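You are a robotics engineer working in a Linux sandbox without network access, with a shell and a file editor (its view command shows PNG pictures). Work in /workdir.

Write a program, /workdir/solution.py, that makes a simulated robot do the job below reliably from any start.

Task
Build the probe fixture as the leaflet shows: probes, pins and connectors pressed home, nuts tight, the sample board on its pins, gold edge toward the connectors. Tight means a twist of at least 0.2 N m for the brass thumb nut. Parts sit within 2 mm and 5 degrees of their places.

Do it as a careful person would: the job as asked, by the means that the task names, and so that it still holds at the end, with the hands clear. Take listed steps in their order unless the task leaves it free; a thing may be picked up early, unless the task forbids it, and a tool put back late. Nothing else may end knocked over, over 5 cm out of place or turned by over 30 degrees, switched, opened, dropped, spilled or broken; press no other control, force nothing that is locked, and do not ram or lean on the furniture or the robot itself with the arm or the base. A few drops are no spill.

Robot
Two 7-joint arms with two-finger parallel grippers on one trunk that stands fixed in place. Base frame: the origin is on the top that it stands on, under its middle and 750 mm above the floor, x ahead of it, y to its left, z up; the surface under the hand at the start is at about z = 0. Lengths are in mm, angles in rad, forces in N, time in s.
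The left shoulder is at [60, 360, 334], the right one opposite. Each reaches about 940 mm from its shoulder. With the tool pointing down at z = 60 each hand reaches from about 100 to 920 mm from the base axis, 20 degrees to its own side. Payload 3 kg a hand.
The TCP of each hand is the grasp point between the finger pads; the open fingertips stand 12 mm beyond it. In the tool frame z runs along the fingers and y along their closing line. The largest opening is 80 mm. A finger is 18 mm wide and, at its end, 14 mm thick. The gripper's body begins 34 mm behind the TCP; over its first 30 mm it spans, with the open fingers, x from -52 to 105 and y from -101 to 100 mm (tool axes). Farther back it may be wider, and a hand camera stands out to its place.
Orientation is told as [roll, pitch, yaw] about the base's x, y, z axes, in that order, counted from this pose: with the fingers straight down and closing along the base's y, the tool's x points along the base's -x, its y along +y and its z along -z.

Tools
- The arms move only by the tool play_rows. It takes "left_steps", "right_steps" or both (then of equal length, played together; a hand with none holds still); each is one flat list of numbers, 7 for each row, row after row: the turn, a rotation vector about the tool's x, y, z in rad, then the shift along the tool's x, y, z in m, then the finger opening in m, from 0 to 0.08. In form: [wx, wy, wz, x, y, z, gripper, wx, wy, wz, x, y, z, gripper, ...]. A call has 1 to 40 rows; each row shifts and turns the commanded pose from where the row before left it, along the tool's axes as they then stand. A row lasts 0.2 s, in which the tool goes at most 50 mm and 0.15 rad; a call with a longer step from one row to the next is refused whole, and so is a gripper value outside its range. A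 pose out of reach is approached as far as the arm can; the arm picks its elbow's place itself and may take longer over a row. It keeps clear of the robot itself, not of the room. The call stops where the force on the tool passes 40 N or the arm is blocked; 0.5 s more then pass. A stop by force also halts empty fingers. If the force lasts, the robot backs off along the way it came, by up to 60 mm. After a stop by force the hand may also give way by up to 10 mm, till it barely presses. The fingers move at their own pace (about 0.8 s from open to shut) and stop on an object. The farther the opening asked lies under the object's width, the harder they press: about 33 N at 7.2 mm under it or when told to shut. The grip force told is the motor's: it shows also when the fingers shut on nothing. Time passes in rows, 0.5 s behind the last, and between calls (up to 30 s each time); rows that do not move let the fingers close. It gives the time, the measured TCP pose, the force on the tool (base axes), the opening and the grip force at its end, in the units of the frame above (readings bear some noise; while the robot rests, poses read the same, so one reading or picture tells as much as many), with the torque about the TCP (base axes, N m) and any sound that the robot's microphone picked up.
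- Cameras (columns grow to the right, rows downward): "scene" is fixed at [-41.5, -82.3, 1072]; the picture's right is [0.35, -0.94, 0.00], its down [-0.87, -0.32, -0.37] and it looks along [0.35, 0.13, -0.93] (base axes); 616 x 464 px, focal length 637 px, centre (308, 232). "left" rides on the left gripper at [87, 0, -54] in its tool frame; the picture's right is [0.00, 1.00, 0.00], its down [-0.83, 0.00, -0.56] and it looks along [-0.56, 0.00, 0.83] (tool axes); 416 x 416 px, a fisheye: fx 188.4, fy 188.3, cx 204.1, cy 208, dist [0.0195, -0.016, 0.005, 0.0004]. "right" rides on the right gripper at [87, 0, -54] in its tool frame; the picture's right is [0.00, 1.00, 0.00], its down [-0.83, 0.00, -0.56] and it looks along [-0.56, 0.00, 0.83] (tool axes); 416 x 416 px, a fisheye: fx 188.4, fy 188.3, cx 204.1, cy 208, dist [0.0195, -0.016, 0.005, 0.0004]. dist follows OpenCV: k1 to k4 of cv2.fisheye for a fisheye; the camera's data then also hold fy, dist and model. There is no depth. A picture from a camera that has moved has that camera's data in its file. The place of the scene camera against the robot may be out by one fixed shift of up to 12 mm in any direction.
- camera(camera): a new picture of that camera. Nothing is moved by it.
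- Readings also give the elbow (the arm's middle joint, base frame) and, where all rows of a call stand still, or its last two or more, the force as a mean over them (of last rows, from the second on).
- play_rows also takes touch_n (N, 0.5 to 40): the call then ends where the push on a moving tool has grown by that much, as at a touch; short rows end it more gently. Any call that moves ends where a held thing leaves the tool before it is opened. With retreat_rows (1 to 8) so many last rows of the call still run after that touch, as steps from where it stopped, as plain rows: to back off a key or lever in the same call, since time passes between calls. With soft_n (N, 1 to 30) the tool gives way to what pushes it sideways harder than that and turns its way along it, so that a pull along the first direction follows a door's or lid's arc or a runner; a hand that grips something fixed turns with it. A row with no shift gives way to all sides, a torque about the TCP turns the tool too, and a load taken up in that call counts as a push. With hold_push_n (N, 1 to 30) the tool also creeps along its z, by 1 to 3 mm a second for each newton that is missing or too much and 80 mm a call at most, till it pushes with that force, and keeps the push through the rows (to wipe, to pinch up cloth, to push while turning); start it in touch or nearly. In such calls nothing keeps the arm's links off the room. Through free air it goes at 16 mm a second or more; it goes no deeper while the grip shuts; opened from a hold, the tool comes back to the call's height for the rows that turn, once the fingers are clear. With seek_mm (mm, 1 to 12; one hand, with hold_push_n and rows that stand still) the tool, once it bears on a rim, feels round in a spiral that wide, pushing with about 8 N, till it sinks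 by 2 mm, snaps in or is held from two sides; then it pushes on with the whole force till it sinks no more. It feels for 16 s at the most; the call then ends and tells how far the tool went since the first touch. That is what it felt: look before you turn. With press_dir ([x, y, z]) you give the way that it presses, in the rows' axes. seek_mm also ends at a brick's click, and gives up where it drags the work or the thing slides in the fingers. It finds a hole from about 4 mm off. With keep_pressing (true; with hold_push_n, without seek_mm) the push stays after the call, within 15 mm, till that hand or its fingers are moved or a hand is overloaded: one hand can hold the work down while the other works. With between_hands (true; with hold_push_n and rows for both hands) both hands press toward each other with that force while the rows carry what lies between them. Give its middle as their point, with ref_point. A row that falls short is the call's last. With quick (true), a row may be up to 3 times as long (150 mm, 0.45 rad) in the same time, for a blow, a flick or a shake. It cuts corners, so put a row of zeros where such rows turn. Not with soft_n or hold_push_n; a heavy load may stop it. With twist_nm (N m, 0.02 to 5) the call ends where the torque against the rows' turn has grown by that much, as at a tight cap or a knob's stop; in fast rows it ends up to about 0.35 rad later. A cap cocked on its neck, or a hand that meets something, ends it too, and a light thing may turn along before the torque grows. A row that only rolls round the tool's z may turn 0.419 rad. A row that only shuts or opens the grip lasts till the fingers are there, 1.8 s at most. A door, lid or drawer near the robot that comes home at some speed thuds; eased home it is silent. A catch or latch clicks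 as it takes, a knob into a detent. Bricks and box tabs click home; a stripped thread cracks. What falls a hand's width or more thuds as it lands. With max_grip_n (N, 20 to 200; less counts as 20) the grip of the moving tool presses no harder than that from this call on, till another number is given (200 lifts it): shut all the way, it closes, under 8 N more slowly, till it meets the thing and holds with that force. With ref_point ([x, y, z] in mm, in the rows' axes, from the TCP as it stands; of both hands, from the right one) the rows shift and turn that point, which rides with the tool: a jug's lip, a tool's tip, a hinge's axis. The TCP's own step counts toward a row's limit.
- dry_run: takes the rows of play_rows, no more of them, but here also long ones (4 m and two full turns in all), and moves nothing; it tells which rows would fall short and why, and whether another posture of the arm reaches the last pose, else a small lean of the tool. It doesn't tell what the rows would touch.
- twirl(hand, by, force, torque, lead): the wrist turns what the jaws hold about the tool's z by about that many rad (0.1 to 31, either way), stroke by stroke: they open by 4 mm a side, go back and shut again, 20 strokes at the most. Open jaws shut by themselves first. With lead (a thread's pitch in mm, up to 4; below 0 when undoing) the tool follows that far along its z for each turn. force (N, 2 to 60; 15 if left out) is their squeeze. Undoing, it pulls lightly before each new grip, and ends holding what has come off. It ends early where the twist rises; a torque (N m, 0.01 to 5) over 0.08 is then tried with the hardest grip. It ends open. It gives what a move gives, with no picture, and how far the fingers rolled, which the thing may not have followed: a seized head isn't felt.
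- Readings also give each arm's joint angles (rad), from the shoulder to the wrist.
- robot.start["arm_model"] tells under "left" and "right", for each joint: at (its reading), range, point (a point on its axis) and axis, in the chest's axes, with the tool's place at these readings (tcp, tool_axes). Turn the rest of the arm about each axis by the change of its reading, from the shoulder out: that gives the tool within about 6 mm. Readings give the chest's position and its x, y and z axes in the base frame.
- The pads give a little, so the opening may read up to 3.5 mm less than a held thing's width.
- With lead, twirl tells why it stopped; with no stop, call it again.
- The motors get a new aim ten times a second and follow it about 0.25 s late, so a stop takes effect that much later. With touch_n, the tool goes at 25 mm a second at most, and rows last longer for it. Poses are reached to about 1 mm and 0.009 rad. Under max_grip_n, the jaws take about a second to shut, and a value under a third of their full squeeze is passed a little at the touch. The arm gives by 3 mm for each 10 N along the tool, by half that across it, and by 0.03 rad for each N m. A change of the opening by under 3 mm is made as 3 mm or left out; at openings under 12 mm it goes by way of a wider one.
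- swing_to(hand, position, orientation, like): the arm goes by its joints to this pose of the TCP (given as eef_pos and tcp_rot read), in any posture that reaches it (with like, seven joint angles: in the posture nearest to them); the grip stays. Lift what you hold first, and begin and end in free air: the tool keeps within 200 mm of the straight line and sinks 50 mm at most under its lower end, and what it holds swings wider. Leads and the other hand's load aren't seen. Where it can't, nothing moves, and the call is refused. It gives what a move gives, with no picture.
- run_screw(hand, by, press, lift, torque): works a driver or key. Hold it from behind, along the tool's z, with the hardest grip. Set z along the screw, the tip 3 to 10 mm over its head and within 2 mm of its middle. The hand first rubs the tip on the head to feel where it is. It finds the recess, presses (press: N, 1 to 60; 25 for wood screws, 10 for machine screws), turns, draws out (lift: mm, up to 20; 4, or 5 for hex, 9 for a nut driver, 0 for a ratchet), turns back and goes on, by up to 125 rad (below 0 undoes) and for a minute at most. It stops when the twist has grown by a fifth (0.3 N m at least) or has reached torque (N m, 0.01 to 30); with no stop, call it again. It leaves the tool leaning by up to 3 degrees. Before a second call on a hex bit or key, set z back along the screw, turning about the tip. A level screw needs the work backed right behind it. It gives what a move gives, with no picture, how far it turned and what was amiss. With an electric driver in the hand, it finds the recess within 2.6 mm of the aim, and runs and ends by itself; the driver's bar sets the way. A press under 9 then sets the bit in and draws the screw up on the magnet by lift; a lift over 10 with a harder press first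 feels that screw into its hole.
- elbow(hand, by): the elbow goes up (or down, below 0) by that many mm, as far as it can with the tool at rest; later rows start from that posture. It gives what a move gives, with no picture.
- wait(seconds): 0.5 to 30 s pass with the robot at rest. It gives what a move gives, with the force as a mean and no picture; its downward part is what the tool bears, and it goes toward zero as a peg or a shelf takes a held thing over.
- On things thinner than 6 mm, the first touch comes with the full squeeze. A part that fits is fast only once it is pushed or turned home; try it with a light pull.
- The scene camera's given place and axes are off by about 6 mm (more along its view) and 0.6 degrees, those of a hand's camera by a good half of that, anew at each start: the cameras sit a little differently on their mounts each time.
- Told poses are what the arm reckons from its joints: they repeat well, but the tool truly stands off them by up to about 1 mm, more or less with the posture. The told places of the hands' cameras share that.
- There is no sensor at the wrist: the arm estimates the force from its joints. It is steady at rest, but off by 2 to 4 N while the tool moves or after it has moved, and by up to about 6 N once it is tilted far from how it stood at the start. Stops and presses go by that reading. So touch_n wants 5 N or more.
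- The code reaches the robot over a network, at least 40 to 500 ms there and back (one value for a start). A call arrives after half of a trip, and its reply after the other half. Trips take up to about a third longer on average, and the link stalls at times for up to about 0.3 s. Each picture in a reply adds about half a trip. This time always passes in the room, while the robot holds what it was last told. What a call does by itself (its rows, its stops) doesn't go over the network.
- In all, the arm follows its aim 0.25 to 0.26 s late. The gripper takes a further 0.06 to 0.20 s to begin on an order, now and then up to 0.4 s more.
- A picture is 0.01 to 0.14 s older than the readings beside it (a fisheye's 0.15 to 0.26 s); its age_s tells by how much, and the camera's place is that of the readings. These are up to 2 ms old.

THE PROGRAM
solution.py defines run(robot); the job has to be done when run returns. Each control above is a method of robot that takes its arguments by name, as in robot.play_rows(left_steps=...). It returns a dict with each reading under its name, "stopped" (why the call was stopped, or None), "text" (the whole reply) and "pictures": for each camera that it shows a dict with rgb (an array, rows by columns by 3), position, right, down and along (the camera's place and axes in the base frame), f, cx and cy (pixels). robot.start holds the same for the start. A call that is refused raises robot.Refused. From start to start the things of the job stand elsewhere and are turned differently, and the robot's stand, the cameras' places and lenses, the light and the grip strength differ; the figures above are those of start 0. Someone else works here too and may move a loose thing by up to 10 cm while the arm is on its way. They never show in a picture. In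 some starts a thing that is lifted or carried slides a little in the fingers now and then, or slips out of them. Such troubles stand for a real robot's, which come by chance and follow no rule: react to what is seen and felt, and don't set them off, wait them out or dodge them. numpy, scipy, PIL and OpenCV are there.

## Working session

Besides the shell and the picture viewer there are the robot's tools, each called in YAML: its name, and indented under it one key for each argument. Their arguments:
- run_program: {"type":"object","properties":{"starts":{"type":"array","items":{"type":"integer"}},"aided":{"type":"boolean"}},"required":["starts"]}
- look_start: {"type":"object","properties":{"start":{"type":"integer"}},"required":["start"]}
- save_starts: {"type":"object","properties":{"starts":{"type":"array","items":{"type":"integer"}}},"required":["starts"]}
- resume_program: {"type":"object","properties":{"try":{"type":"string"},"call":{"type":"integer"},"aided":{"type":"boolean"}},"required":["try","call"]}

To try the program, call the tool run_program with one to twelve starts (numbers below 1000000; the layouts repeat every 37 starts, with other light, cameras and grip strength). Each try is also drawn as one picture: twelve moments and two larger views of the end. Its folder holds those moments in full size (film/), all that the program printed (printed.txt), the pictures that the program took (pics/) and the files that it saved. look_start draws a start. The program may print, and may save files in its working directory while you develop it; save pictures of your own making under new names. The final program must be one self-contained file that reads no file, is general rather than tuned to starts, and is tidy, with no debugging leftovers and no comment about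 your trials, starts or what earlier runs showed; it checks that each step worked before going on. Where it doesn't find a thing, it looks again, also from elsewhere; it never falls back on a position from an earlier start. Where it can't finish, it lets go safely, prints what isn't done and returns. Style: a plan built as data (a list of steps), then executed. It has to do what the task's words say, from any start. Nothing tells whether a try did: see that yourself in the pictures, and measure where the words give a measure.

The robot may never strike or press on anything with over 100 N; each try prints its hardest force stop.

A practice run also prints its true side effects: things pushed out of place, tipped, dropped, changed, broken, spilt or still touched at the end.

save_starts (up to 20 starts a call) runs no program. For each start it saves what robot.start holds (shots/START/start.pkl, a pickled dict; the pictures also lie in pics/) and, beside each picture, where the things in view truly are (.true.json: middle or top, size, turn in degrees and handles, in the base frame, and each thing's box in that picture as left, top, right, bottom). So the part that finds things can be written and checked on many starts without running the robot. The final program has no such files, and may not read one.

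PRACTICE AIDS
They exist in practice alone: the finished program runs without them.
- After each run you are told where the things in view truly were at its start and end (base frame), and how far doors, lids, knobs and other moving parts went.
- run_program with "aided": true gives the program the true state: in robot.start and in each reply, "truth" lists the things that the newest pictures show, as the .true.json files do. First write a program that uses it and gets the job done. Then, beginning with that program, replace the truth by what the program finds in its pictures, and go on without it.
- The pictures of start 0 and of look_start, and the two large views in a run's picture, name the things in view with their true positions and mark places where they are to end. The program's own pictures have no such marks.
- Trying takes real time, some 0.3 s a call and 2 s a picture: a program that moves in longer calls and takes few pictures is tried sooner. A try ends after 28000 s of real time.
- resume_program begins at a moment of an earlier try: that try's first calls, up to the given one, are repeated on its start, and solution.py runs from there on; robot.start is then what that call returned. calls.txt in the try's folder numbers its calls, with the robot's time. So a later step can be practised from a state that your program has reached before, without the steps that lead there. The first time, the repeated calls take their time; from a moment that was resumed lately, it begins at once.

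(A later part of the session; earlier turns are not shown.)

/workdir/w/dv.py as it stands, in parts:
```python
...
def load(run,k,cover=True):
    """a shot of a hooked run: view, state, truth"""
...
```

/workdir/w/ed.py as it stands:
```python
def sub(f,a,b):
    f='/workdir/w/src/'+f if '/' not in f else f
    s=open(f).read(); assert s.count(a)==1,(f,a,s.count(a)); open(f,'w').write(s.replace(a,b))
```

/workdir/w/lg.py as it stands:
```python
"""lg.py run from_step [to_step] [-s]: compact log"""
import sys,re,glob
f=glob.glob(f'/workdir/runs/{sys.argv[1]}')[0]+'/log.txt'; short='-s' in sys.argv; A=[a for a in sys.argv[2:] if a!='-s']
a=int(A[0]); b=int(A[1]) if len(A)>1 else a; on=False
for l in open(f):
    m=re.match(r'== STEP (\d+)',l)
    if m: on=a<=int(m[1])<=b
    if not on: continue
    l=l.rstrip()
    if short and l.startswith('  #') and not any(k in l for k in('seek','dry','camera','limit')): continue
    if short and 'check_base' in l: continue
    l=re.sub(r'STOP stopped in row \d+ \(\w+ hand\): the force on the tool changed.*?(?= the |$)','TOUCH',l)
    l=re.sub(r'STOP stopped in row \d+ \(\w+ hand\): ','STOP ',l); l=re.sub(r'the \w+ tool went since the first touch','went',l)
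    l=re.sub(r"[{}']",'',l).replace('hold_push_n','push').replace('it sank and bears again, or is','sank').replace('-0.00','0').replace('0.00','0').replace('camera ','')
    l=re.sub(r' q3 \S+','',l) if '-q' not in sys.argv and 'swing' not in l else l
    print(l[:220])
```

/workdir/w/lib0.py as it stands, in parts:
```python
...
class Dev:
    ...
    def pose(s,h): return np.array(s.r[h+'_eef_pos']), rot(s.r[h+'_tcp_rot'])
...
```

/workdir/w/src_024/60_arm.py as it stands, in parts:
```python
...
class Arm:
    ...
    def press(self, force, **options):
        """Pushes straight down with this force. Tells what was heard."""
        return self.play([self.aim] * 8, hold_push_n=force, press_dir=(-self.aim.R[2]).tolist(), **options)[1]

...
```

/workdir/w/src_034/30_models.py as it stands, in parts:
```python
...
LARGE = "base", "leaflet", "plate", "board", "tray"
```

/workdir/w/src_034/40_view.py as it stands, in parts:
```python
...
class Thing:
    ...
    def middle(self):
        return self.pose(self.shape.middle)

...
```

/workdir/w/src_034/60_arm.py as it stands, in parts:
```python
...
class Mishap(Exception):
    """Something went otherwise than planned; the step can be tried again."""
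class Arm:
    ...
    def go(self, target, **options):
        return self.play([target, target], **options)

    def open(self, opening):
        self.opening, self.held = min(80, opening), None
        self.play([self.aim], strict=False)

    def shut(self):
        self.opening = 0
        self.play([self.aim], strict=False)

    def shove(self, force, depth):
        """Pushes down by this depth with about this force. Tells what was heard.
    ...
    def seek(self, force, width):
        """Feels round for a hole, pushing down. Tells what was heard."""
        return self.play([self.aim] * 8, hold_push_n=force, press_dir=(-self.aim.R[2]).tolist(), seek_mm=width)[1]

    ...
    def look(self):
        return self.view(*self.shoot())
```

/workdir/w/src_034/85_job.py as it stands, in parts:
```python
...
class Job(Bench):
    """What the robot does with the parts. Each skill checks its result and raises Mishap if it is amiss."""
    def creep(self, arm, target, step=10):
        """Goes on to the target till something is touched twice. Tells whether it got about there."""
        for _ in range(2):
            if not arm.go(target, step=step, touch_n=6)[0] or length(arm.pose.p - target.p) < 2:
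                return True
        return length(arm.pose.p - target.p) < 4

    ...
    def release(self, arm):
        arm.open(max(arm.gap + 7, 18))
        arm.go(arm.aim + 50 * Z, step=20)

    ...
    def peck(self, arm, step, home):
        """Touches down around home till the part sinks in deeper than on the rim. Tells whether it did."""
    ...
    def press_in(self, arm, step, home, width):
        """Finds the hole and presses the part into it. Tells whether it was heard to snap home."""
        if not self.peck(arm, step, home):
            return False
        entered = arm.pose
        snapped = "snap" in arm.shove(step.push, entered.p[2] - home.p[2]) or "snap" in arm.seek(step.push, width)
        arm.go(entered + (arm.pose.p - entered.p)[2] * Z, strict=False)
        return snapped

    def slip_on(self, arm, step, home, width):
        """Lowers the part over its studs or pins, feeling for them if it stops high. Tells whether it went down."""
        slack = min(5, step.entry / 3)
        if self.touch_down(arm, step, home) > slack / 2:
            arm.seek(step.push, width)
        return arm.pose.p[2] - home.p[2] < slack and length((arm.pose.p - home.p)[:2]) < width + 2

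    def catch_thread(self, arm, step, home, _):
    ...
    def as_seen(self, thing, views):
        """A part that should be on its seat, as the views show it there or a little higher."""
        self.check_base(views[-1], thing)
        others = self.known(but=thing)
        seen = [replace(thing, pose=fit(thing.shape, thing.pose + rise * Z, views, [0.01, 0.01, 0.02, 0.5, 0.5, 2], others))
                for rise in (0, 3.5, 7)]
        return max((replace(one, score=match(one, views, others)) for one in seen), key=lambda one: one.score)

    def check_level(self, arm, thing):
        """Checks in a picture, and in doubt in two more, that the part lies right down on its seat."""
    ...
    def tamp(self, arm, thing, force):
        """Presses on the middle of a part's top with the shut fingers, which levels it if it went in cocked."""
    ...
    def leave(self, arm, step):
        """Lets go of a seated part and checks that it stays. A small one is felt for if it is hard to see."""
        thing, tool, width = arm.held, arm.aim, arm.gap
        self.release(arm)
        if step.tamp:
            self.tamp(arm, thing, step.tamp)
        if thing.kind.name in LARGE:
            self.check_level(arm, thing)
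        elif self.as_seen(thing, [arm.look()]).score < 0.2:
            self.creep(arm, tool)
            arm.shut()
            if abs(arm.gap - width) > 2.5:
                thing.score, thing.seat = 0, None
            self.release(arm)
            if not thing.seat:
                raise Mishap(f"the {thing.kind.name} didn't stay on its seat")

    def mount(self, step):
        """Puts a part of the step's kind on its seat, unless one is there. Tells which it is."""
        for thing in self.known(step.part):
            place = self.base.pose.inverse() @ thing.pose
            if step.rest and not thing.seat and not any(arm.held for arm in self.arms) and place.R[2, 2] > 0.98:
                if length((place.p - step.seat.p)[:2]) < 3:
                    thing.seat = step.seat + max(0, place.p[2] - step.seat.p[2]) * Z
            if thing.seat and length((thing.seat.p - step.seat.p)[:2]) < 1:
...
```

```bash
cd /workdir/w; python3 lg.py 034_start49 7 7 -q | cut -c1-200 | head -50; python3 lg.py 034_start49 11 11 -q | cut -c1-200 | head -40
```

```text
== STEP 7 the pin at (-56, 20) after call 244 at 455s
WAY 0.1 pin (241.8,-210.5,38.7) t0.0 y-89.4 | l c0.1 g0.0 w12 t0 z46 play13 | l c0.0 g0.0 w12 t0 z72 play7
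  #246 460s l 16r  (243.2,-211.0,160.3) (0,0,-2.35) F (1,-0,1) Mz0.03 o24.7 g0 q7 -0.87 q3 0.53
  #247 463s l 4r touch_n: 12 (242.2,-211.1,101.5) (0,0,-2.35) F (1,-1,2) Mz0.14 o24.7 g0 q7 -0.82 q3 0.47
  #248 463s left shot 52
   grasp: pin 0.39 (242.2,-210.6,38.6) t0.2 y-134.3 TRUE (243,-210,38) t0 y-90
  #249 466s l 4r touch_n: 6 (243.0,-210.9,79.5) (0,0,-2.35) F (-0,-0,1) Mz0.01 o24.7 g0 q7 -0.80 q3 0.45
  #250 468s l 5r touch_n: 6 (243.0,-210.6,46.2) (0,0,-2.35) F (-0,1,2) Mz0.13 o24.7 g0 q7 -0.77 q3 0.41
  #251 470s l 1r  (243.1,-210.5,46.2) (0,0,-2.34) F (-0,1,2) Mz0.13 o10.9 g44 q7 -0.77 q3 0.41
  #252 472s l 4r  (242.9,-210.6,76.3) (0,0,-2.35) F (-0,0,1) Mz0.05 o1.8 g44 q7 -0.79 q3 0.45
MISHAP the pin slipped out of the fingers
DO hunt
  #254 474s l 8r  (238.5,-220.4,160.5) (0,0,-2.09) F (-1,1,2) Mz-0.05 o80.1 g0 q7 -0.62 q3 0.50
  #255 477s l 4r touch_n: 12 (237.1,-220.2,110.1) (0,0,-2.09) F (0,1,0) Mz0.02 o80.1 g0 q7 -0.58 q3 0.45
  #256 477s left shot 53
  #258 483s l 18r  (252.0,-216.0,160.6) (0,0,-0.52) F (-1,0,2) Mz0.05 o80.1 g0 q7 0.83 q3 0.24
  #259 486s l 4r touch_n: 12 (251.9,-216.0,110.5) (0,0,-0.52) F (0,1,1) Mz0.06 o80.1 g0 q7 0.84 q3 0.20
  #260 486s left shot 54
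NOTE pin 0.38 (242.5,-209.5,38.5) t0.0 y-85.4 TRUE (243,-210,38) t0 y-93
WAY 0.1 pin (288.8,-210.0,38.7) t0.0 y-87.9 | l c0.1 g0.0 w12 t0 z46 play13 | l c0.0 g0.0 w12 t0 z72 play7
  #262 492s l 19r  (289.3,-209.7,160.6) (0,0,-2.32) F (0,1,1) Mz-0.01 o24.7 g0 q7 -0.92 q3 0.52
  #263 495s l 4r touch_n: 12 (289.7,-209.9,101.1) (0,0,-2.32) F (-0,-2,1) Mz-0.05 o24.7 g0 q7 -0.87 q3 0.46
  #264 495s left shot 55
   grasp: pin 0.41 (289.2,-209.7,38.6) t0.3 y-132.8 TRUE (289,-210,38) t0 y-90
  #265 497s l 4r touch_n: 6 (289.2,-209.7,79.4) (0,0,-2.32) F (0,0,-0) Mz0.09 o24.7 g0 q7 -0.85 q3 0.44
  #266 500s l 5r touch_n: 6 (289.4,-209.8,46.2) (0,-0.01,-2.32) F (1,1,1) Mz0.17 o24.7 g0 q7 -0.84 q3 0.41
  #267 501s l 1r  (289.4,-209.8,46.3) (0,-0.01,-2.32) F (1,1,1) Mz0.17 o10.9 g44 q7 -0.84 q3 0.41
  #268 503s l 4r  (289.1,-209.5,76.0) (0,-0.01,-2.32) F (-1,0,-2) Mz0.04 o10.9 g44 q7 -0.85 q3 0.44
  #270 507s l 13r  (349.8,48.9,160.0) (0,0,-1.41) F (1,-1,0) Mz0.09 o10.9 g44 q7 -0.62 q3 0.41
  #271 507s left shot 56
HOLD (349.8,48.8,152.2) t0.2 y-80.9 TRUE (350,49,152) t0 y-38 tcp in part (-0.1,0.0,36.6) lean (0.0,0.0) best 0.22
   check_base: base 0.41 (360.9,106.6,39.3) t0.0 y98.9 TRUE (361,107,40) t0 y99
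  #272 509s l 5r  (349.0,47.9,91.3) (0,0,-1.41) F (-1,0,1) Mz0.08 o10.9 g44 q7 -0.46 q3 0.36
  #273 509s left shot 57
HOLD (348.8,47.8,83.4) t0.3 y-80.9 TRUE (349,47,83) t0 y-38 tcp in part (-0.0,0.2,36.7) lean (0.0,0.0) best 0.29
   check_base: base 0.39 (360.7,106.9,39.4) t0.0 y98.9 TRUE (361,107,40) t0 y99
   check_base: base 0.40 (360.7,106.9,39.4) t0.0 y98.9 TRUE (361,107,40) t0 y99
   check_base: base 0.40 (360.7,106.9,39.4) t0.0 y98.9 TRUE (361,107,40) t0 y99
  #274 511s l 3r  (349.2,48.6,85.7) (0,0,-1.41) F (-1,0,1) Mz0.16 o10.9 g44 q7 -0.44 q3 0.35
  #275 513s l 9r touch_n: 6 (349.3,49.0,83.4) (0,0,-1.41) F (-1,1,-0) Mz0.04 o10.9 g44 q7 -0.43 q3 0.35 TOUCH
  #276 514s l 3r  (350.0,48.4,85.4) (0,0,-1.42) F (-2,-1,1) Mz0.12 o10.9 g44 q7 -0.45 q3 0.36
  #277 516s l 9r touch_n: 6 (349.5,48.5,82.2) (0,0,-1.42) F (-1,1,-0) Mz0.14 o10.9 g44 q7 -0.44 q3 0.35 TOUCH
  #278 517s l 3r  (350.7,47.4,86.0) (0,0,-1.42) F (-0,-0,-2) Mz0.10 o10.9 g44 q7 -0.45 q3 0.36
  #279 519s l 9r touch_n: 6 (349.9,47.9,82.9) (-0.01,0.01,-1.42) F (-3,1,1) Mz0.09 o10.9 g44 q7 -0.45 q3 0.35 TOUCH
  #280 520s l 3r  (350.8,48.6,86.0) (0,0,-1.41) F (0,-1,0) Mz0.13 o10.9 g44 q7 -0.45 q3 0.35
  #281 522s l 9r touch_n: 6 (350.1,48.3,82.4) (0,0,-1.41) F (-5,-1,3) Mz0.01 o10.9 g44 q7 -0.44 q3 0.35 TOUCH
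  #282 523s l 3r  (351.1,49.7,86.3) (0,0,-1.41) F (-1,0,-0) Mz0.05 o10.9 g44 q7 -0.45 q3 0.35
  #283 525s l 9r touch_n: 6 (350.9,49.7,83.1) (0,0,-1.41) F (-0,0,2) Mz0.22 o10.9 g44 q7 -0.44 q3 0.35 TOUCH
  #284 526s l 3r  (349.7,49.7,85.4) (0,0,-1.41) F (1,1,1) Mz0.19 o10.9 g44 q7 -0.44 q3 0.35
  #285 528s l 9r touch_n: 6 (349.5,48.8,80.5) (0,0,-1.41) F (-0,-1,-0) Mz0.06 o10.9 g43 q7 -0.43 q3 0.34 TOUCH
== STEP 11 the spacer at (-86, -18) after call 369 at 672s
WAY 0.3 spacer (380.5,-160.2,22.4) t0.0 y5.2 | l c0.2 g0.0 w17 t0 z35 play13 | l c0.2 g0.0 w17 t0 z62 play7
  #371 677s l 16r  (381.2,-160.2,158.0) (0,0.01,-2.78) F (0,1,0) Mz0.06 o29.9 g0 q7 -1.50 q3 0.62
  #372 681s l 5r touch_n: 12 (381.6,-160.2,89.4) (0,0.01,-2.78) F (1,0,1) Mz0.05 o29.9 g0 q7 -1.43 q3 0.54
  #373 681s left shot 71
   grasp: spacer 0.24 (381.0,-159.6,22.3) t0.1 y-159.9 TRUE (381,-160,22) t0 y-90
  #374 684s l 4r touch_n: 6 (380.9,-159.6,67.6) (0,0.01,-2.79) F (-1,1,2) Mz0.04 o29.9 g0 q7 -1.42 q3 0.52
  #375 686s l 5r touch_n: 6 (380.8,-159.2,35.3) (0,0.01,-2.79) F (-1,0,-0) Mz-0.01 o29.9 g0 q7 -1.40 q3 0.47
  #376 687s l 1r  (380.9,-159.2,35.4) (0,0.01,-2.79) F (-1,0,0) Mz0 o17.2 g44 q7 -1.40 q3 0.48
  #377 689s l 4r  (381.2,-159.0,64.7) (0,0.01,-2.79) F (-1,0,-1) Mz0.03 o17.2 g44 q7 -1.42 q3 0.51
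  #379 694s l 19r  (391.8,24.4,161.0) (0,0.01,-1.15) F (0,-0,1) Mz0.14 o17.2 g44 q7 -0.31 q3 0.44
  #380 694s left shot 72
HOLD (391.7,24.3,148.1) t0.3 y-66.1 TRUE (392,24,147) t0 y4 tcp in part (-0.1,0.1,27.4) lean (0.0,0.0) best 0.24
   check_base: base 0.13 (360.8,106.4,39.1) t0.0 y98.9 TRUE (361,107,40) t0 y99
   check_base: base 0.13 (360.8,106.4,39.1) t0.0 y98.9 TRUE (361,107,40) t0 y99
   check_base: base 0.13 (360.8,106.4,39.1) t0.0 y98.9 TRUE (361,107,40) t0 y99
MISHAP the base doesnt seem to be where it was
DO hunt
  #382 702s l 28r  (256.1,738.8,344.0) (0,0,0.01) F (-1,-0,-0) Mz0 o17.2 g44 q7 -0.90 q3 -0.51
  #383 703s r 1r  (260.2,-740.4,339.2) (0,0,0) F (-0,-2,-1) Mz-0.07 o80.1 g0 q7 -0.79 q3 -0.75
  #384 705s r swing_to hand: right, position: [260.1, -740.1, 340.0], orientation: [0.0, 0.0, 0.0], like: [-1.0863183977578734, -0.503, -0.0, 2.417, -0.374, 1.136, -1.086318397757874] (260.5,-740.0,33
  #386 712s r 31r  (351.7,101.2,149.5) (0,0,0.52) F (0,-3,0) Mz0.07 o80.1 g0 q7 0.83 q3 0.86
  #387 712s right shot 73
  #388 714s r 1r  (352.1,101.4,175.5) (0,0,0.52) F (-1,-2,-2) Mz-0.04 o80.1 g0 q7 0.78 q3 0.92
  #389 716s r swing_to hand: right, position: [352.0597050669298, 101.40107187051184, 175.72], orientation: [0.0, 0.0, 0.5235987755982988], like: [1.006728638932523, 0.358, 0.0, 2.213, -0.421, 0.75, 0
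  #391 720s r 17r  (366.5,97.4,149.9) (0,0,2.10) F (-0,-2,-1) Mz0.09 o80.1 g0 q7 -0.96 q3 0.44
  #392 720s right shot 74
NOTE base 0.61 (360.9,106.5,38.9) t0.0 y98.6 TRUE (361,107,40) t0 y99
  #394 730s r 31r  (259.6,-740.0,339.8) (0,0,0) F (-0,-1,-2) Mz-0.07 o80.1 g0 q7 -0.93 q3 -0.44
  #396 736s l 28r  (394.4,25.8,157.3) (0.01,0,-1.15) F (-2,2,-0) Mz-0.07 o17.2 g44 q7 -0.31 q3 0.41
  #397 736s left shot 75
HOLD (394.4,25.6,144.4) t0.3 y-66.1 TRUE (395,26,144) t1 y4 tcp in part (-0.2,0.1,27.4) lean (0.0,0.0) best 0.21
   check_base: base 0.11 (360.6,106.4,39.1) t0.0 y98.9 TRUE (361,107,40) t0 y99
   check_base: base 0.11 (360.6,106.4,39.1) t0.0 y99.0 TRUE (361,107,40) t0 y99
   check_base: base 0.11 (360.6,106.4,39.1) t0.0 y99.0 TRUE (361,107,40) t0 y99
  #398 739s l 4r  (392.0,24.7,114.1) (0.01,0,-1.15) F (0,1,1) Mz0.16 o17.2 g44 q7 -0.23 q3 0.38
  #399 739s left shot 76
HOLD (392.0,24.5,101.3) t0.3 y-66.1 TRUE (393,25,100) t0 y4 tcp in part (-0.2,0.2,27.3) lean (-0.0,0.0) best 0.28
   check_base: base 0.17 (360.3,106.5,39.1) t0.0 y98.9 TRUE (361,107,40) t0 y99
   check_base: base 0.17 (360.2,106.5,39.1) t0.0 y98.9 TRUE (361,107,40) t0 y99
```

```bash
cd /workdir/w; python3 lg.py 034_start57 14 14 | cut -c1-210 | head -120
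```

```text
== STEP 14 the spacer at (-86, 58) after call 424 at 716s
WAY 13.2 spacer (469.6,-93.1,10.3) t90.0 y-0.1 | r c4.1 g3.7 w17 t15 z17 play13 | l c0.5 g0.0 w17 t0 z62 play7 HANDOVER
  #426 748s r 18r  (445.5,-92.9,160.2) (0,-0.27,0) F (-1,2,-1) Mz-0.13 o30.4 g0 q7 1.03
  #427 752s r 6r touch_n: 12 (445.0,-93.2,69.8) (0,-0.27,0) F (1,1,1) Mz-0.05 o30.4 g0 q7 1.23
  #428 752s right shot 82
   grasp: spacer 0.68 (469.0,-93.1,10.2) t90.2 y0.8 TRUE (470,-93,8) t90 y-89
  #429 754s r 4r touch_n: 6 (450.7,-93.6,48.6) (0,-0.26,-0.01) F (1,0,-1) Mz-0.10 o30.4 g0 q7 1.25
  #430 756s r 5r touch_n: 6 (459.4,-92.9,17.2) (0,-0.27,-0.01) F (-0,1,-0) Mz-0.03 o30.4 g0 q7 1.27
  #431 757s r 1r  (459.5,-93.0,17.1) (0,-0.26,-0.01) F (-1,1,1) Mz-0.01 o16.1 g28 q7 1.26
  #432 758s r 4r  (458.7,-92.7,47.5) (0,-0.26,-0.01) F (-0,2,-0) Mz-0.15 o16.1 g28 q7 1.22
DO hand_over
  #434 764s r 26r  (349.9,-0.1,259.4) (0.01,-0.92,1.57) F (0,-0,1) Mz-0.03 o16.1 g28 q7 -2.18
  #435 764s right shot 83
HOLD (350.0,11.5,265.8) t52.3 y-89.8 TRUE (350,14,259) t52 y0 tcp in part (2.0,-0.1,1.4) lean (-0.0,105.0) best 0.23
  #436 765s l 1r  (263.5,740.5,339.7) (0,0,-0.01) F (0,-1,1) Mz0.14 o27.3 g0 q7 -0.27
  #437 770s l swing_to hand: left, position: [262.50835699819964, 740.3869081426, 339.72261837148], orientation: [0.0, 0.0, 0.0], like: [-1.0811760759455162, 1.241, 0.0, 2.33, -1.016, 1.658, -1.0811760759455167
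  #439 778s l 34r  (349.1,64.7,307.2) (0.91,0,-3.14) F (0,0,4) Mz0.23 o27.3 g0 q7 -3.54
  #440 778s left shot 84
  #441 779s l 4r touch_n: 6 (349.8,47.8,293.2) (0.91,0,-3.14) F (-0,1,4) Mz0.28 o27.3 g0 q7 -3.59
  #442 781s l 5r touch_n: 6 (350.8,27.4,281.3) (0.92,0,-3.14) F (0,-0,4) Mz0.31 o27.3 g0 q7 -3.63 TOUCH
  #443 782s l 3r touch_n: 6 (350.5,25.9,279.8) (0.92,0,3.14) F (-1,-0,4) Mz0.24 o27.3 g0 q7 -3.64 TOUCH
  #444 783s l 1r  (350.6,25.9,280.0) (0.92,0,3.14) F (-1,-1,4) Mz0.23 o27.3 g0 q7 -3.64
  #445 785s l 5r  (350.4,64.2,308.6) (0.92,0,-3.14) F (1,-2,4) Mz0.16 o27.3 g0 q7 -3.48
MISHAP the fingers didnt get hold of the spacer
DO set_down
  #447 792s l 35r  (259.9,740.6,338.8) (0,0,-0.01) F (1,-2,2) Mz0.05 o27.3 g0 q7 -0.98
  #449 797s r 19r  (148.5,122.6,64.5) (0,0,2.09) F (-0,-1,-2) Mz0.05 o16.1 g28 q7 -0.57
  #450 801s r 18r touch_n: 6 (148.7,126.2,22.7) (0,0.01,2.09) F (1,2,1) Mz0.08 o16.1 g28 q7 -0.53 STOP the force on the tool change
  #451 802s r 4r touch_n: 6 (148.7,126.2,22.7) (0,0,2.09) F (-1,1,0) Mz0.06 o16.1 g28 q7 -0.53 TOUCH
  #452 803s r 1r  (148.7,126.2,22.6) (0,0,2.09) F (-1,1,-0) Mz0.05 o23.1 g0 q7 -0.53
  #453 804s r 4r  (147.9,126.1,72.3) (0,0,2.09) F (1,1,1) Mz-0.12 o23.1 g0 q7 -0.57
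MISHAP the spacer didnt go home
  #455 812s r 34r  (260.5,-740.4,338.7) (0,0,0) F (2,2,-0) Mz-0.07 o23.1 g0 q7 -0.76
DO hunt
  #457 818s l 25r  (346.9,164.6,145.6) (0,0.36,0) F (1,0,2) Mz0.07 o80.1 g0 q7 0.29
  #458 818s left shot 85
  #459 819s l 1r  (346.8,165.0,160.9) (0,0.35,0) F (1,-0,0) Mz-0.09 o80.1 g0 q7 0.28
  #460 821s l swing_to hand: left, position: [347.68364997847596, 164.75067062697218, 160.84], orientation: [0.0, 0.34999999999999987, 0.0], like: [0.5959605675755575, -0.145, 0.0, 2.67, 0.321, 0.929, 0.5959605
  #462 826s l 23r  (321.0,175.1,150.1) (0,0,-2.09) F (2,-2,3) Mz0.12 o80.1 g0 q7 -1.36
  #463 826s left shot 86
NOTE base 0.54 (314.9,165.3,39.5) t0.0 y-90.5 TRUE (315,165,40) t0 y-90
DO hunt
  #465 831s l 12r  (121.9,101.5,100.7) (0,0.35,-2.09) F (-0,-2,1) Mz0.18 o80.1 g0 q7 -0.33
  #466 831s left shot 87
  #468 836s l 23r  (178.0,116.2,100.8) (0,0.35,-0.53) F (0,-1,3) Mz0.12 o80.1 g0 q7 0.33
  #469 836s left shot 88
DO look_closer
  #471 843s l 27r  (260.1,740.5,338.9) (0,0,0) F (-1,-0,2) Mz0.06 o80.1 g0 q7 -0.43
  #472 844s r 1r  (260.4,-740.0,338.4) (0,0,0) F (-1,2,0) Mz-0.07 o80.1 g0 q7 -0.76
  #473 846s r swing_to hand: right, position: [260.089388077728, -740.1653646158446, 339.3452473064274], orientation: [0.0, 0.0, 0.0], like: [-1.085901671964083, -0.515, -0.0, 2.421, -0.393, 1.134, -1.085901671
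  #475 854s r 36r  (147.4,144.1,100.6) (0.01,0,1.04) F (-1,2,1) Mz-0.12 o80.1 g0 q7 -0.16
  #476 854s right shot 89
  #477 855s r 4r  (148.0,144.1,250.0) (0,-0.01,1.05) F (-1,1,0) Mz-0.02 o80.1 g0 q7 0.16
  #478 858s r swing_to hand: right, position: [147.81327548200238, 144.0410741681553, 250.0], orientation: [0.0, 0.0, 1.0471975511965976], like: [1.3979239685593576, -0.197, 0.0, 2.297, 0.262, 0.86, 0.350726417
  #480 863s r 19r  (133.5,139.9,99.8) (0,0,2.62) F (1,1,2) Mz-0.13 o80.1 g0 q7 -1.03
  #481 863s right shot 90
NOTE spacer 0.95 (146.1,130.1,9.5) t90.0 y118.7 TRUE (146,130,8) t90 y29
WAY 8.0 spacer (146.1,130.1,9.5) t90.0 y118.7 | r c0.2 g2.2 w17 t0 z14 play13 | l c0.5 g0.7 w17 t0 z65 play7 HANDOVER
  #483 882s r 13r  (149.7,122.3,68.4) (0,0,2.07) F (0,0,-0) Mz-0.07 o30.1 g0 q7 -0.52
  #484 882s right shot 91
   grasp: spacer 0.79 (146.1,130.6,9.6) t90.2 y120.5 TRUE (146,130,8) t90 y29
  #485 884s r 4r touch_n: 6 (149.9,123.1,46.5) (0,0,2.08) F (-1,1,0) Mz-0.17 o30.1 g0 q7 -0.50
  #486 886s r 5r touch_n: 6 (150.3,122.5,13.9) (0,0,2.08) F (-1,1,-0) Mz0.10 o30.1 g0 q7 -0.47
  #487 887s r 1r  (150.3,122.5,13.8) (0,0,2.08) F (-1,1,0) Mz0.08 o16.1 g28 q7 -0.47
  #488 888s r 4r  (149.8,122.8,43.0) (0,0,2.08) F (-2,1,-1) Mz0.02 o16.1 g28 q7 -0.50
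DO hand_over
  #490 892s r 17r  (349.6,0.2,260.2) (0,-0.78,1.56) F (2,2,0) Mz0.19 o16.1 g28 q7 -1.93
  #491 892s right shot 92
HOLD (349.6,9.6,263.7) t45.1 y-90.3 TRUE (349,10,263) t45 y0 tcp in part (4.1,0.0,5.3) lean (0.0,90.0) best 0.21
  #492 894s l 1r  (260.2,740.2,339.0) (0,0,0) F (-0,-0,2) Mz0.05 o27.3 g0 q7 -0.43
  #493 896s l swing_to hand: left, position: [259.8761988459513, 740.1269980765854, 339.5714034621462], orientation: [0.0, 0.0, 0.0], like: [-1.086299120523285, -0.935, -0.0, 2.37, -0.805, 1.407, -1.08629912052
  #495 902s l 27r  (349.5,59.6,313.1) (0,-0.79,-1.58) F (2,-1,4) Mz-0.01 o27.3 g0 q7 -1.74
  #496 902s left shot 93
  #497 904s l 4r touch_n: 6 (349.2,44.4,297.9) (0,-0.79,-1.58) F (2,-0,5) Mz0.18 o27.3 g0 q7 -1.80
  #498 906s l 5r touch_n: 6 (348.8,21.6,274.6) (0,-0.79,-1.58) F (-1,-1,3) Mz0.46 o27.3 g0 q7 -1.89
  #499 907s l 1r  (349.1,21.7,274.6) (0,-0.79,-1.58) F (1,-1,3) Mz0.48 o16.1 g28 q7 -1.89
  #500 908s r 1r  (349.5,-0.4,260.3) (0,-0.78,1.56) F (-0,1,1) Mz0.05 o23.1 g0 q7 -1.93
  #501 910s r 6r  (349.8,-50.0,309.4) (0,-0.78,1.56) F (-0,3,-1) Mz0.08 o23.1 g0 q7 -1.68
  #503 916s r 27r  (259.1,-740.1,339.7) (0,0,0) F (-0,1,1) Mz-0.13 o23.1 g0 q7 -0.87
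  #505 920s l 13r  (373.4,251.3,160.0) (0,0,-1.84) F (-0,-1,2) Mz0.09 o16.1 g28 q7 -1.58
  #506 920s left shot 94
HOLD (373.1,250.9,144.2) t0.0 y-105.4 TRUE (373,251,143) t0 y-15 tcp in part (-0.4,0.2,30.3) lean (0.0,-0.0) best 0.59
   check_base: base 0.53 (314.7,165.8,39.5) t0.0 y-90.4 TRUE (315,165,40) t0 y-90
  #507 921s l 4r  (373.4,251.6,117.9) (0,0,-1.84) F (0,-0,3) Mz0.26 o16.1 g28 q7 -1.56
  #508 921s left shot 95
HOLD (373.0,251.2,102.1) t0.0 y-105.4 TRUE (373,252,101) t0 y-15 tcp in part (-0.4,0.2,30.3) lean (0.0,-0.0) best 0.62
   check_base: base 0.57 (314.3,165.7,39.4) t0.0 y-90.4 TRUE (315,165,40) t0 y-90
  #509 922s l 3r  (373.1,251.9,112.5) (0,0,-1.84) F (0,-1,2) Mz0.25 o16.1 g27 q7 -1.56
  #510 925s l 14r touch_n: 6 (373.1,251.8,76.5) (0,0,-1.84) F (1,-3,2) Mz0.02 o16.1 g28 q7 -1.49 TOUCH
  #511 931s l 8r push: 8, seek_mm: 3 (372.9,250.6,65.2) (0,0,-1.83) F (1,0,2) Mz0.12 o16.1 g28 q7 -1.42 STOP sank went: [-0.1, -1.1, 0.0]
  #512 932s l 1r  (373.0,250.6,65.2) (0,0,-1.83) F (0,-1,2) Mz0.13 o23.1 g0 q7 -1.42
  #513 933s l 4r  (372.9,250.0,115.4) (0,0,-1.83) F (-0,-1,1) Mz0.02 o23.1 g0 q7 -1.54
  #514 933s left shot 96
   check_base: base 0.51 (314.9,165.3,39.6) t0.0 y-90.4 TRUE (315,165,40) t0 y-90
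   as_seen: spacer 0.78 (373.3,250.8,50.4) t0.3 y-105.5 TRUE (373,250,49) t0 y-15
   as_seen: spacer 0.78 (373.4,251.1,50.9) t0.4 y-105.5 TRUE (373,250,49) t0 y-15
   as_seen: spacer 0.39 (373.3,250.8,57.1) t0.2 y-105.4 TRUE (373,250,49) t0 y-15
```

```bash
cd /workdir/w; python3 lg.py 034_start54 13 14 -q | cut -c1-190 | grep -v "check_base\|swing_to" | head -130
```

```text
== STEP 13 the spacer at (86, -18) after call 414 at 728s
WAY 4.5 spacer (130.0,-160.4,15.7) t0.0 y-2.9 | r c1.3 g1.6 w17 t30 z28 play13 | r c1.6 g1.6 w17 t30 z62 play7
  #416 742s r 20r  (139.2,-134.5,159.9) (0,0.53,1.26) F (1,-1,-0) Mz-0.04 o30.2 g0 q7 -0.17 q3 0.58
  #417 747s r 6r touch_n: 12 (139.4,-134.5,75.4) (0,0.53,1.26) F (-0,-0,2) Mz0.19 o30.2 g0 q7 0.01 q3 0.61
  #418 747s right shot 88
   grasp: spacer 0 (130.5,-160.3,15.7) t0.0 y72.1 TRUE (173,-191,15) t0 y-74
MISHAP the spacer doesnt seem to be where it was
DO hunt
  #419 748s r 2r  (139.0,-135.0,160.7) (0,0.53,1.26) F (0,-0,-0) Mz0.14 o79.9 g0 q7 -0.18 q3 0.59
  #422 752s r 8r  (150.5,-125.0,160.2) (0,0.35,1.05) F (0,-2,-0) Mz0 o79.9 g0 q7 0.05 q3 0.10
  #423 756s r 4r touch_n: 12 (150.1,-125.3,100.9) (0,0.35,1.05) F (1,-1,0) Mz0.02 o79.9 g0 q7 0.05 q3 0.12
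  #424 756s right shot 89
  #426 758s r 7r  (147.2,-130.4,160.0) (0,0.35,1.05) F (1,0,-0) Mz0.09 o79.9 g0 q7 0.05 q3 0.12
  #427 760s r 2r touch_n: 12 (147.4,-130.5,145.7) (0,0.35,1.05) F (1,-1,-1) Mz0.06 o79.9 g0 q7 0.05 q3 0.13
  #428 760s right shot 90
NOTE spacer 0.82 (171.3,-191.9,18.0) t0.0 y-0.1 TRUE (173,-191,15) t0 y-74
WAY 4.8 spacer (171.3,-191.9,18.0) t0.0 y-0.1 | r c1.6 g1.6 w17 t30 z31 play13 | r c1.6 g1.6 w17 t30 z62 play7
  #430 772s r 7r  (185.4,-168.1,159.5) (0,0.52,1.05) F (1,-0,-1) Mz0.23 o29.9 g0 q7 -0.04 q3 0.05
  #431 776s r 6r touch_n: 12 (185.3,-168.3,78.1) (0,0.52,1.05) F (0,-2,0) Mz-0.06 o29.9 g0 q7 -0.02 q3 0.06
  #432 776s right shot 91
   grasp: spacer 0.77 (172.0,-192.4,18.0) t0.1 y59.9 TRUE (173,-191,15) t0 y-74
  #433 778s r 4r touch_n: 6 (180.6,-178.0,59.0) (0,0.52,1.05) F (1,-2,-0) Mz0.01 o29.9 g0 q7 -0.01 q3 0.06
  #434 780s r 5r touch_n: 6 (172.4,-192.7,30.9) (0,0.52,1.05) F (1,-0,-0) Mz0.04 o29.9 g0 q7 0.01 q3 0.05
  #435 782s r 1r  (172.3,-192.7,30.9) (0,0.52,1.05) F (1,-0,0) Mz0.04 o16.0 g35 q7 0.01 q3 0.05
  #436 783s r 4r  (171.9,-192.8,60.7) (0,0.52,1.05) F (1,-0,0) Mz-0.07 o16.0 g35 q7 -0.02 q3 0.07
  #438 787s r 18r  (263.5,245.3,159.7) (0,0.52,0.40) F (0,-1,-1) Mz0 o16.0 g35 q7 0.64 q3 0.09
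  #439 787s right shot 92
HOLD (263.4,245.2,146.6) t0.1 y22.9 TRUE (264,246,145) t0 y-112 tcp in part (0.1,0.1,27.6) lean (0.0,30.0) best 0.49
  #440 789s r 4r  (263.1,245.9,115.0) (0,0.52,0.40) F (1,-2,0) Mz-0.04 o16.0 g35 q7 0.62 q3 0.10
  #441 789s right shot 93
HOLD (262.9,245.6,101.7) t0.1 y22.9 TRUE (264,247,100) t0 y-112 tcp in part (0.3,0.2,27.8) lean (0.0,30.0) best 0.44
  #442 791s r 3r  (263.2,246.0,109.6) (0,0.52,0.40) F (2,-1,-0) Mz0.11 o16.0 g34 q7 0.62 q3 0.10
  #443 794s r 14r touch_n: 6 (263.6,245.8,63.7) (0,0.52,0.40) F (1,-2,0) Mz0.01 o16.0 g35 q7 0.60 q3 0.10 STOP the force on the tool change
  #444 796s r 1r  (263.6,245.8,63.6) (0,0.52,0.40) F (1,-1,-0) Mz0.01 o23.0 g0 q7 0.60 q3 0.10
  #445 797s r 4r  (263.5,245.6,113.7) (0,0.52,0.40) F (2,-1,-2) Mz-0.06 o23.0 g0 q7 0.62 q3 0.11
  #446 797s right shot 94
   as_seen: spacer 0.55 (263.4,245.7,49.9) t0.1 y23.0 TRUE (264,247,49) t0 y-112
   as_seen: spacer 0.57 (263.1,245.6,51.9) t0.1 y23.0 TRUE (264,247,49) t0 y-112
   as_seen: spacer 0.49 (263.0,245.6,54.8) t0.1 y23.0 TRUE (264,247,49) t0 y-112
== STEP 14 the spacer at (-86, 58) after call 446 at 797s
WAY 15.0 spacer (459.0,-205.4,9.0) t90.0 y-64.3 | r c5.5 g2.2 w17 t0 z13 play13 | l c1.0 g1.7 w17 t15 z65 play7 HANDOVER
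  #448 832s r 22r  (462.8,-212.7,159.2) (0,0,2.02) F (0,1,0) Mz0.04 o30.1 g0 q7 -1.66 q3 -0.10
  #449 837s r 6r touch_n: 12 (463.0,-212.3,67.0) (0,0,2.02) F (0,1,-0) Mz0.23 o30.1 g0 q7 -1.74 q3 -0.13
  #450 837s right shot 95
   grasp: spacer 0.56 (457.9,-206.4,9.1) t90.0 y-69.1 TRUE (459,-206,8) t90 y26
  #451 839s r 4r touch_n: 6 (461.3,-213.8,45.2) (0,0,2.03) F (0,1,1) Mz-0.02 o30.1 g0 q7 -1.77 q3 -0.10
  #452 840s r 5r touch_n: 6 (461.5,-213.6,44.7) (0,0,2.03) F (1,0,0) Mz-0.02 o30.1 g0 q7 -1.77 q3 -0.10 TOUCH
  #453 841s r 5r touch_n: 6 (461.6,-213.6,44.4) (0,0,2.03) F (0,-0,-0) Mz-0.03 o30.1 g0 q7 -1.76 q3 -0.09 TOUCH
  #454 842s r 1r  (461.6,-213.5,44.5) (0,0,2.03) F (0,-0,-0) Mz-0.03 o30.1 g0 q7 -1.77 q3 -0.09
  #455 843s r 3r  (461.6,-213.9,68.4) (0,0,2.03) F (2,1,-1) Mz-0.06 o30.1 g0 q7 -1.74 q3 -0.12
MISHAP the fingers didnt get hold of the spacer
DO hunt
  #457 846s r 8r  (452.6,-198.7,160.0) (0,0,2.09) F (2,1,-0) Mz0.05 o79.6 g0 q7 -1.71 q3 -0.12
  #458 848s r 4r touch_n: 12 (452.7,-197.4,109.8) (0,0,2.09) F (0,1,-0) Mz0.13 o79.6 g0 q7 -1.73 q3 -0.10
  #459 848s right shot 96
  #461 853s r 18r  (467.1,-201.7,160.1) (0,0,0.53) F (-1,0,-1) Mz0.10 o79.6 g0 q7 -0.16 q3 -0.06
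  #462 856s r 4r touch_n: 12 (466.8,-202.0,110.5) (0,0,0.53) F (1,-0,0) Mz0.16 o79.6 g0 q7 -0.17 q3 -0.06
  #463 856s right shot 97
NOTE spacer 0.95 (457.8,-206.4,9.1) t90.0 y-63.6 TRUE (459,-206,8) t90 y26
WAY 16.3 spacer (457.8,-206.4,9.1) t90.0 y-63.6 | l c5.9 g2.2 w17 t0 z13 play13 | r c0.2 g0.7 w17 t0 z65 play7 HANDOVER
  #465 891s r 20r  (263.0,-741.8,337.0) (0,0,0.01) F (0,-0,0) Mz0.07 o79.6 g0 q7 -0.78 q3 -0.79
  #466 892s l 1r  (260.8,739.2,338.4) (0,0,0) F (1,-2,2) Mz-0.07 o30.2 g0 q7 -0.82 q3 -0.68
  #469 902s l 32r  (461.1,-214.2,160.1) (0,0,-1.11) F (1,-1,1) Mz-0.23 o30.2 g0 q7 0.20 q3 0.77
  #470 906s l 6r touch_n: 12 (461.5,-214.2,68.4) (0,0,-1.11) F (2,-3,1) Mz-0.09 o30.2 g0 q7 0.23 q3 0.67
  #471 906s left shot 98
   grasp: spacer 0.85 (459.0,-206.7,9.0) t89.9 y-66.8 TRUE (459,-206,8) t90 y26
  #472 908s l 4r touch_n: 6 (462.1,-214.3,46.1) (0,0,-1.13) F (2,-0,1) Mz-0.23 o30.2 g0 q7 0.23 q3 0.68
  #473 909s l 5r touch_n: 6 (462.1,-214.4,45.6) (0,0,-1.13) F (2,-0,1) Mz-0.16 o30.2 g0 q7 0.23 q3 0.67 TOUCH
  #474 910s l 5r touch_n: 6 (462.1,-214.4,45.6) (0,0,-1.13) F (2,-1,1) Mz-0.14 o30.2 g0 q7 0.23 q3 0.67 TOUCH
  #475 911s l 1r  (462.1,-214.4,45.6) (0,0,-1.13) F (2,-1,1) Mz-0.13 o30.2 g0 q7 0.23 q3 0.67
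  #476 912s l 3r  (462.1,-214.7,68.0) (0,0,-1.13) F (-0,-1,0) Mz-0.23 o30.2 g0 q7 0.22 q3 0.69
MISHAP the fingers didnt get hold of the spacer
  #478 920s l 33r  (263.8,739.9,343.2) (0.01,0.01,-0.01) F (1,-3,1) Mz-0.23 o30.2 g0 q7 -1.05 q3 -0.07
DO hunt
  #479 920s r 1r  (263.1,-741.6,336.8) (0,0,0.01) F (1,-0,-0) Mz0 o79.6 g0 q7 -0.78 q3 -0.79
  #482 927s r 19r  (469.3,-207.2,159.5) (0,0,0) F (1,-0,0) Mz-0.09 o79.6 g0 q7 0.35 q3 0.62
  #483 930s r 4r touch_n: 12 (469.8,-206.5,109.5) (0,0,0) F (1,1,1) Mz0.11 o79.6 g0 q7 0.51 q3 0.56
  #484 930s right shot 99
  #486 934s r 18r  (459.3,-196.4,160.1) (0,0,1.57) F (1,0,-0) Mz0.09 o79.6 g0 q7 -1.20 q3 0.57
  #487 937s r 4r touch_n: 12 (458.7,-196.0,109.6) (0,0,1.57) F (1,0,0) Mz-0.07 o79.6 g0 q7 -1.03 q3 0.60
  #488 937s right shot 100
NOTE spacer 0.92 (458.0,-206.6,9.0) t90.0 y115.9 TRUE (459,-206,8) t90 y26
WAY 19.5 spacer (458.0,-206.6,9.0) t90.0 y115.9 | r c8.5 g3.7 w17 t15 z16 play13 | l c1.4 g1.5 w17 t15 z65 play7 HANDOVER
  #489 969s cpu51 r 2r  (459.2,-196.1,159.9) (0,0,1.57) F (1,0,-1) Mz-0.08 o30.1 g0 q7 -1.21 q3 0.67
  #492 977s r 27r  (461.0,-213.6,160.2) (0,0.26,-1.11) F (1,1,-0) Mz0.18 o30.1 g0 q7 1.05 q3 0.31
  #493 982s r 6r touch_n: 12 (461.5,-213.6,69.2) (0,0.26,-1.11) F (2,0,0) Mz0.12 o30.1 g0 q7 0.97 q3 0.31
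  #494 982s right shot 101
   grasp: spacer 0.89 (457.5,-206.4,9.0) t89.9 y117.6 TRUE (459,-206,8) t90 y26
  #495 983s r 4r touch_n: 6 (457.9,-208.4,48.0) (0,0.26,-1.10) F (0,1,-0) Mz0 o30.1 g0 q7 0.95 q3 0.32
  #496 986s r 5r touch_n: 6 (454.6,-201.1,15.8) (0,0.26,-1.10) F (1,0,-0) Mz0.08 o30.1 g0 q7 0.93 q3 0.33
  #497 987s r 1r  (454.5,-201.1,15.7) (0,0.26,-1.10) F (1,0,-0) Mz0.08 o16.0 g35 q7 0.93 q3 0.33
  #498 988s r 4r  (454.6,-201.0,46.3) (0,0.26,-1.10) F (1,0,0) Mz-0.09 o16.0 g35 q7 0.96 q3 0.33
DO hand_over
  #500 995s r 31r  (349.4,-0.9,260.3) (0,-0.78,1.57) F (0,3,0) Mz0.02 o16.0 g36 q7 -1.96 q3 0.35
  #501 995s right shot 102
HOLD (349.4,7.9,262.2) t30.1 y-90.0 TRUE (350,9,263) t30 y177 tcp in part (6.7,-0.0,8.5) lean (0.0,75.0) best 0.08
  #503 1002s l 27r  (347.2,53.8,312.6) (0,-0.78,-1.57) F (1,-3,1) Mz-0.36 o27.4 g0 q7 -1.83 q3 0.49
  #504 1002s left shot 103
  #505 1004s l 3r touch_n: 6 (349.3,39.7,298.9) (0,-0.79,-1.57) F (1,-3,1) Mz-0.29 o27.4 g0 q7 -1.87 q3 0.52
  #506 1006s l 5r touch_n: 6 (348.9,16.2,276.4) (0,-0.79,-1.57) F (0,-2,0) Mz-0.28 o27.4 g0 q7 -1.93 q3 0.58
  #507 1007s l 1r  (349.5,16.6,276.2) (0,-0.79,-1.57) F (4,-3,-0) Mz-0.37 o16.2 g35 q7 -1.93 q3 0.58
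  #508 1008s r 1r  (349.7,-0.4,260.4) (0,-0.78,1.57) F (0,3,1) Mz-0.03 o23.0 g0 q7 -1.96 q3 0.35
  #509 1010s r 6r  (349.8,-50.5,309.8) (0,-0.78,1.57) F (1,3,2) Mz0.07 o23.0 g0 q7 -1.80 q3 0.26
  #511 1016s r 27r  (261.5,-740.7,340.5) (0,0,0.01) F (2,-1,-0) Mz-0.01 o23.0 g0 q7 -0.99 q3 -0.29
  #513 1022s l 24r  (166.9,85.0,160.2) (0,-0.26,3.02) F (0,-1,1) Mz-0.07 o16.2 g35 q7 -2.71 q3 0.80
  #514 1022s left shot 104
HOLD (166.6,85.0,145.1) t0.1 y172.9 TRUE (167,85,145) t0 y80 tcp in part (-0.3,-0.1,29.6) lean (-0.0,-15.0) best 0.35
  #515 1024s l 4r  (166.0,86.4,117.8) (0,-0.26,3.01) F (1,-2,1) Mz-0.13 o16.2 g35 q7 -2.72 q3 0.87
  #516 1024s left shot 105
HOLD (165.7,86.4,102.8) t0.2 y172.2 TRUE (167,86,102) t0 y79 tcp in part (-0.3,-0.1,29.5) lean (-0.0,-15.0) best 0.21
  #517 1025s l 3r  (166.9,85.7,112.4) (0,-0.26,3.01) F (0,-2,-0) Mz-0.10 o16.2 g35 q7 -2.72 q3 0.88
  #518 1026s l 14r touch_n: 6 (166.8,85.5,107.5) (0,-0.26,3.01) F (1,-1,1) Mz-0.12 o16.2 g35 q7 -2.71 q3 0.88 TOUCH
  #519 1038s l 8r push: 8, seek_mm: 3 (165.8,84.6,64.0) (-0.01,-0.27,3.01) F (2,1,4) Mz-0.20 o16.2 g35 q7 -2.57 q3 0.88 STOP sank went: [-0.5, -0.8, 0.0]
  #520 1039s l 1r  (165.8,84.5,64.0) (-0.01,-0.27,3.01) F (2,-1,0) Mz-0.20 o23.2 g0 q7 -2.57 q3 0.88
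  #521 1040s l 4r  (165.7,84.6,114.0) (-0.01,-0.27,3.01) F (3,-1,1) Mz-0.03 o23.2 g0 q7 -2.70 q3 0.88
  #522 1040s left shot 106
   as_seen: spacer 0.12 (166.8,85.1,49.3) t0.1 y172.4 TRUE (166,85,49) t0 y80
   as_seen: spacer 0.10 (166.9,85.1,52.8) t0.1 y172.4 TRUE (166,85,49) t0 y80
   as_seen: spacer 0.09 (166.9,85.0,55.4) t0.1 y172.4 TRUE (166,85,49) t0 y80
  #523 1043s l 7r touch_n: 6 (166.2,84.6,64.1) (-0.01,-0.27,3.01) F (1,-2,0) Mz-0.17 o23.2 g0 q7 -2.57 q3 0.89
  #524 1044s l 1r  (166.1,84.7,64.0) (-0.01,-0.27,3.01) F (1,-2,1) Mz-0.17 o16.0 g35 q7 -2.57 q3 0.89
  #525 1046s l 1r  (166.1,84.7,64.0) (-0.01,-0.27,3.01) F (1,-2,0) Mz-0.16 o23.0 g0 q7 -2.57 q3 0.89
  #526 1047s l 4r  (165.6,84.3,114.5) (-0.01,-0.27,3.01) F (1,-1,1) Mz-0.13 o23.0 g0 q7 -2.72 q3 0.93
```

```bash
cd /workdir/runs; ls | head -8; ls 034_start57; ls 034_start57/pics | head -8; ls 034_start57/pics | wc -l; ls 034_start57/film; f=$(ls 034_start57/pics/*.json | sed -n 5p); cat $f | head -c 600; echo; for d in 00[1-4]*; do echo $d $(ls $d) ; ls $d/pics | head -4; done; du -sh /workdir/runs; df -h /workdir | tail -1
```

```text
002_start1
004_start0
005_start0
006_start0
007_start0
008_start0
009_start0
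010_start0
calls.txt
film
film.png
log.txt
pics
printed.txt
shots
solution.py
states
000_left.json
000_left.png
000_right.json
000_right.png
000_scene.json
000_scene.png
011_right.json
011_right.png
256
00_0s.png
01_40s.png
02_110s.png
03_166s.png
04_264s.png
05_365s.png
06_566s.png
07_783s.png
08_981s.png
09_1146s.png
10_1411s.png
11_1584s.png
{"position": [332.0, -399.5, 229.8], "right": [0.0047, 1.0, 0.0014], "down": [0.9232, -0.0048, 0.3844], "along": [0.3844, -0.0006, -0.9232], "f": 188.4, "cx": 204.1, "cy": 208.0, "fy": 188.3, "dist": [0.0195, -0.016, 0.005, 0.0004], "model": "fisheye", "age_s": 0.244}
002_start1 pics
000_left.json
000_left.png
000_right.json
000_right.png
004_start0 calls.txt film film.png pics printed.txt solution.py
000_left.json
000_left.png
000_right.json
000_right.png
6.5G	/workdir/runs
/dev/vda        252G  8.2G   74G  10% /
```

```bash
cd /workdir/w; cat > e.py <<'EOF'
from ed import sub
sub('85_job.py', '''        """Finds the hole and presses the part into it. Tells whether it was heard to snap home."""
        if not self.peck(arm, step, home):
            return False
        entered = arm.pose
        snapped = "snap" in arm.shove(step.push, entered.p[2] - home.p[2]) or "snap" in arm.seek(step.push, width)
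        arm.go(entered + (arm.pose.p - entered.p)[2] * Z, strict=False)
        return snapped
''', '''        """Finds the hole and presses the part into it. Tells whether it was heard to snap home.

        A push that is stopped backs off and may draw the part out again, so it is repeated while the hand stays high.
        """
        if not self.peck(arm, step, home):
            return False
        entered, snapped = arm.pose, False
        for _ in range(3):
            heard = arm.shove(step.push, arm.pose.p[2] - home.p[2])
            snapped = snapped or "snap" in heard or "snap" in arm.seek(step.push, width)
            arm.go(entered + (arm.pose.p - entered.p)[2] * Z, strict=False)
            if not snapped or arm.pose.p[2] - home.p[2] < 1.3:
                break
        return snapped
''')
sub('85_job.py', '''        """Lets go of a seated part and checks that it stays. A small one is felt for if it is hard to see."""
        thing, tool, width = arm.held, arm.aim, arm.gap
        self.release(arm)
        if step.tamp:
            self.tamp(arm, thing, step.tamp)
        if thing.kind.name in LARGE:
            self.check_level(arm, thing)
        elif self.as_seen(thing, [arm.look()]).score < 0.2:
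            self.creep(arm, tool)
            arm.shut()
            if abs(arm.gap - width) > 2.5:
                thing.score, thing.seat = 0, None
            self.release(arm)
            if not thing.seat:
                raise Mishap(f"the {thing.kind.name} didn't stay on its seat")
''', '''        """Lets go of a seated part and checks that it stays.

        A small one that is hard to see or seems to stand high is felt for, and a push fit is pressed once more.
        """
        thing, tool, width = arm.held, arm.aim, arm.gap
        self.release(arm)
        if step.tamp:
            self.tamp(arm, thing, step.tamp)
        if thing.kind.name in LARGE:
            return self.check_level(arm, thing)
        seen, pressed = self.as_seen(thing, [arm.look()]), step.seating is Job.press_in
        if seen.score < 0.2 or (pressed and seen.middle[2] > thing.middle[2] + 2):
            self.creep(arm, tool)
            arm.shut()
            if abs(arm.gap - width) > 2.5:
                thing.score, thing.seat = 0, None
            elif pressed:
                arm.shove(step.push, 2)
                arm.go(tool + (arm.pose.p - tool.p)[2] * Z, strict=False)
            self.release(arm)
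            if not thing.seat:
                raise Mishap(f"the {thing.kind.name} didn't stay on its seat")
''')
EOF
python3 e.py; python3 - <<'EOF'
import pickle,numpy as np
rows=pickle.load(open('/workdir/w/press.pkl','rb'))
for nm,mid in (('probe',59.0),('pin',64.5),('connector',51)):
    v=[max(r[7],key=lambda s:s[0]) for r in rows if r[2]==nm and r[7] and r[4][0]<38]
    z=np.array([x[1] for x in v]); s=np.array([x[0] for x in v])
    print(nm,len(v),np.percentile(z,[0,5,50,95,100]),'high',(z>mid+2).sum(),'low score',(s<0.2).sum())
v=np.array([r[3][0][3]-r[6]-37 for r in rows if r[2]=='connector' and r[3][0][2]]); print(np.percentile(v,[0,5,25,50,75,95,100]))
EOF
```

```text
probe 239 [57.5 58.1 59.  59.8 60.9] high 0 low score 0
pin 78 [63.2  63.3  64.5  65.93 68.9 ] high 2 low score 0
connector 78 [50.6  50.8  51.5  52.33 53.9 ] high 2 low score 0
[-1.2   -0.1    0.3    0.5    0.7    1.175  1.7  ]
```

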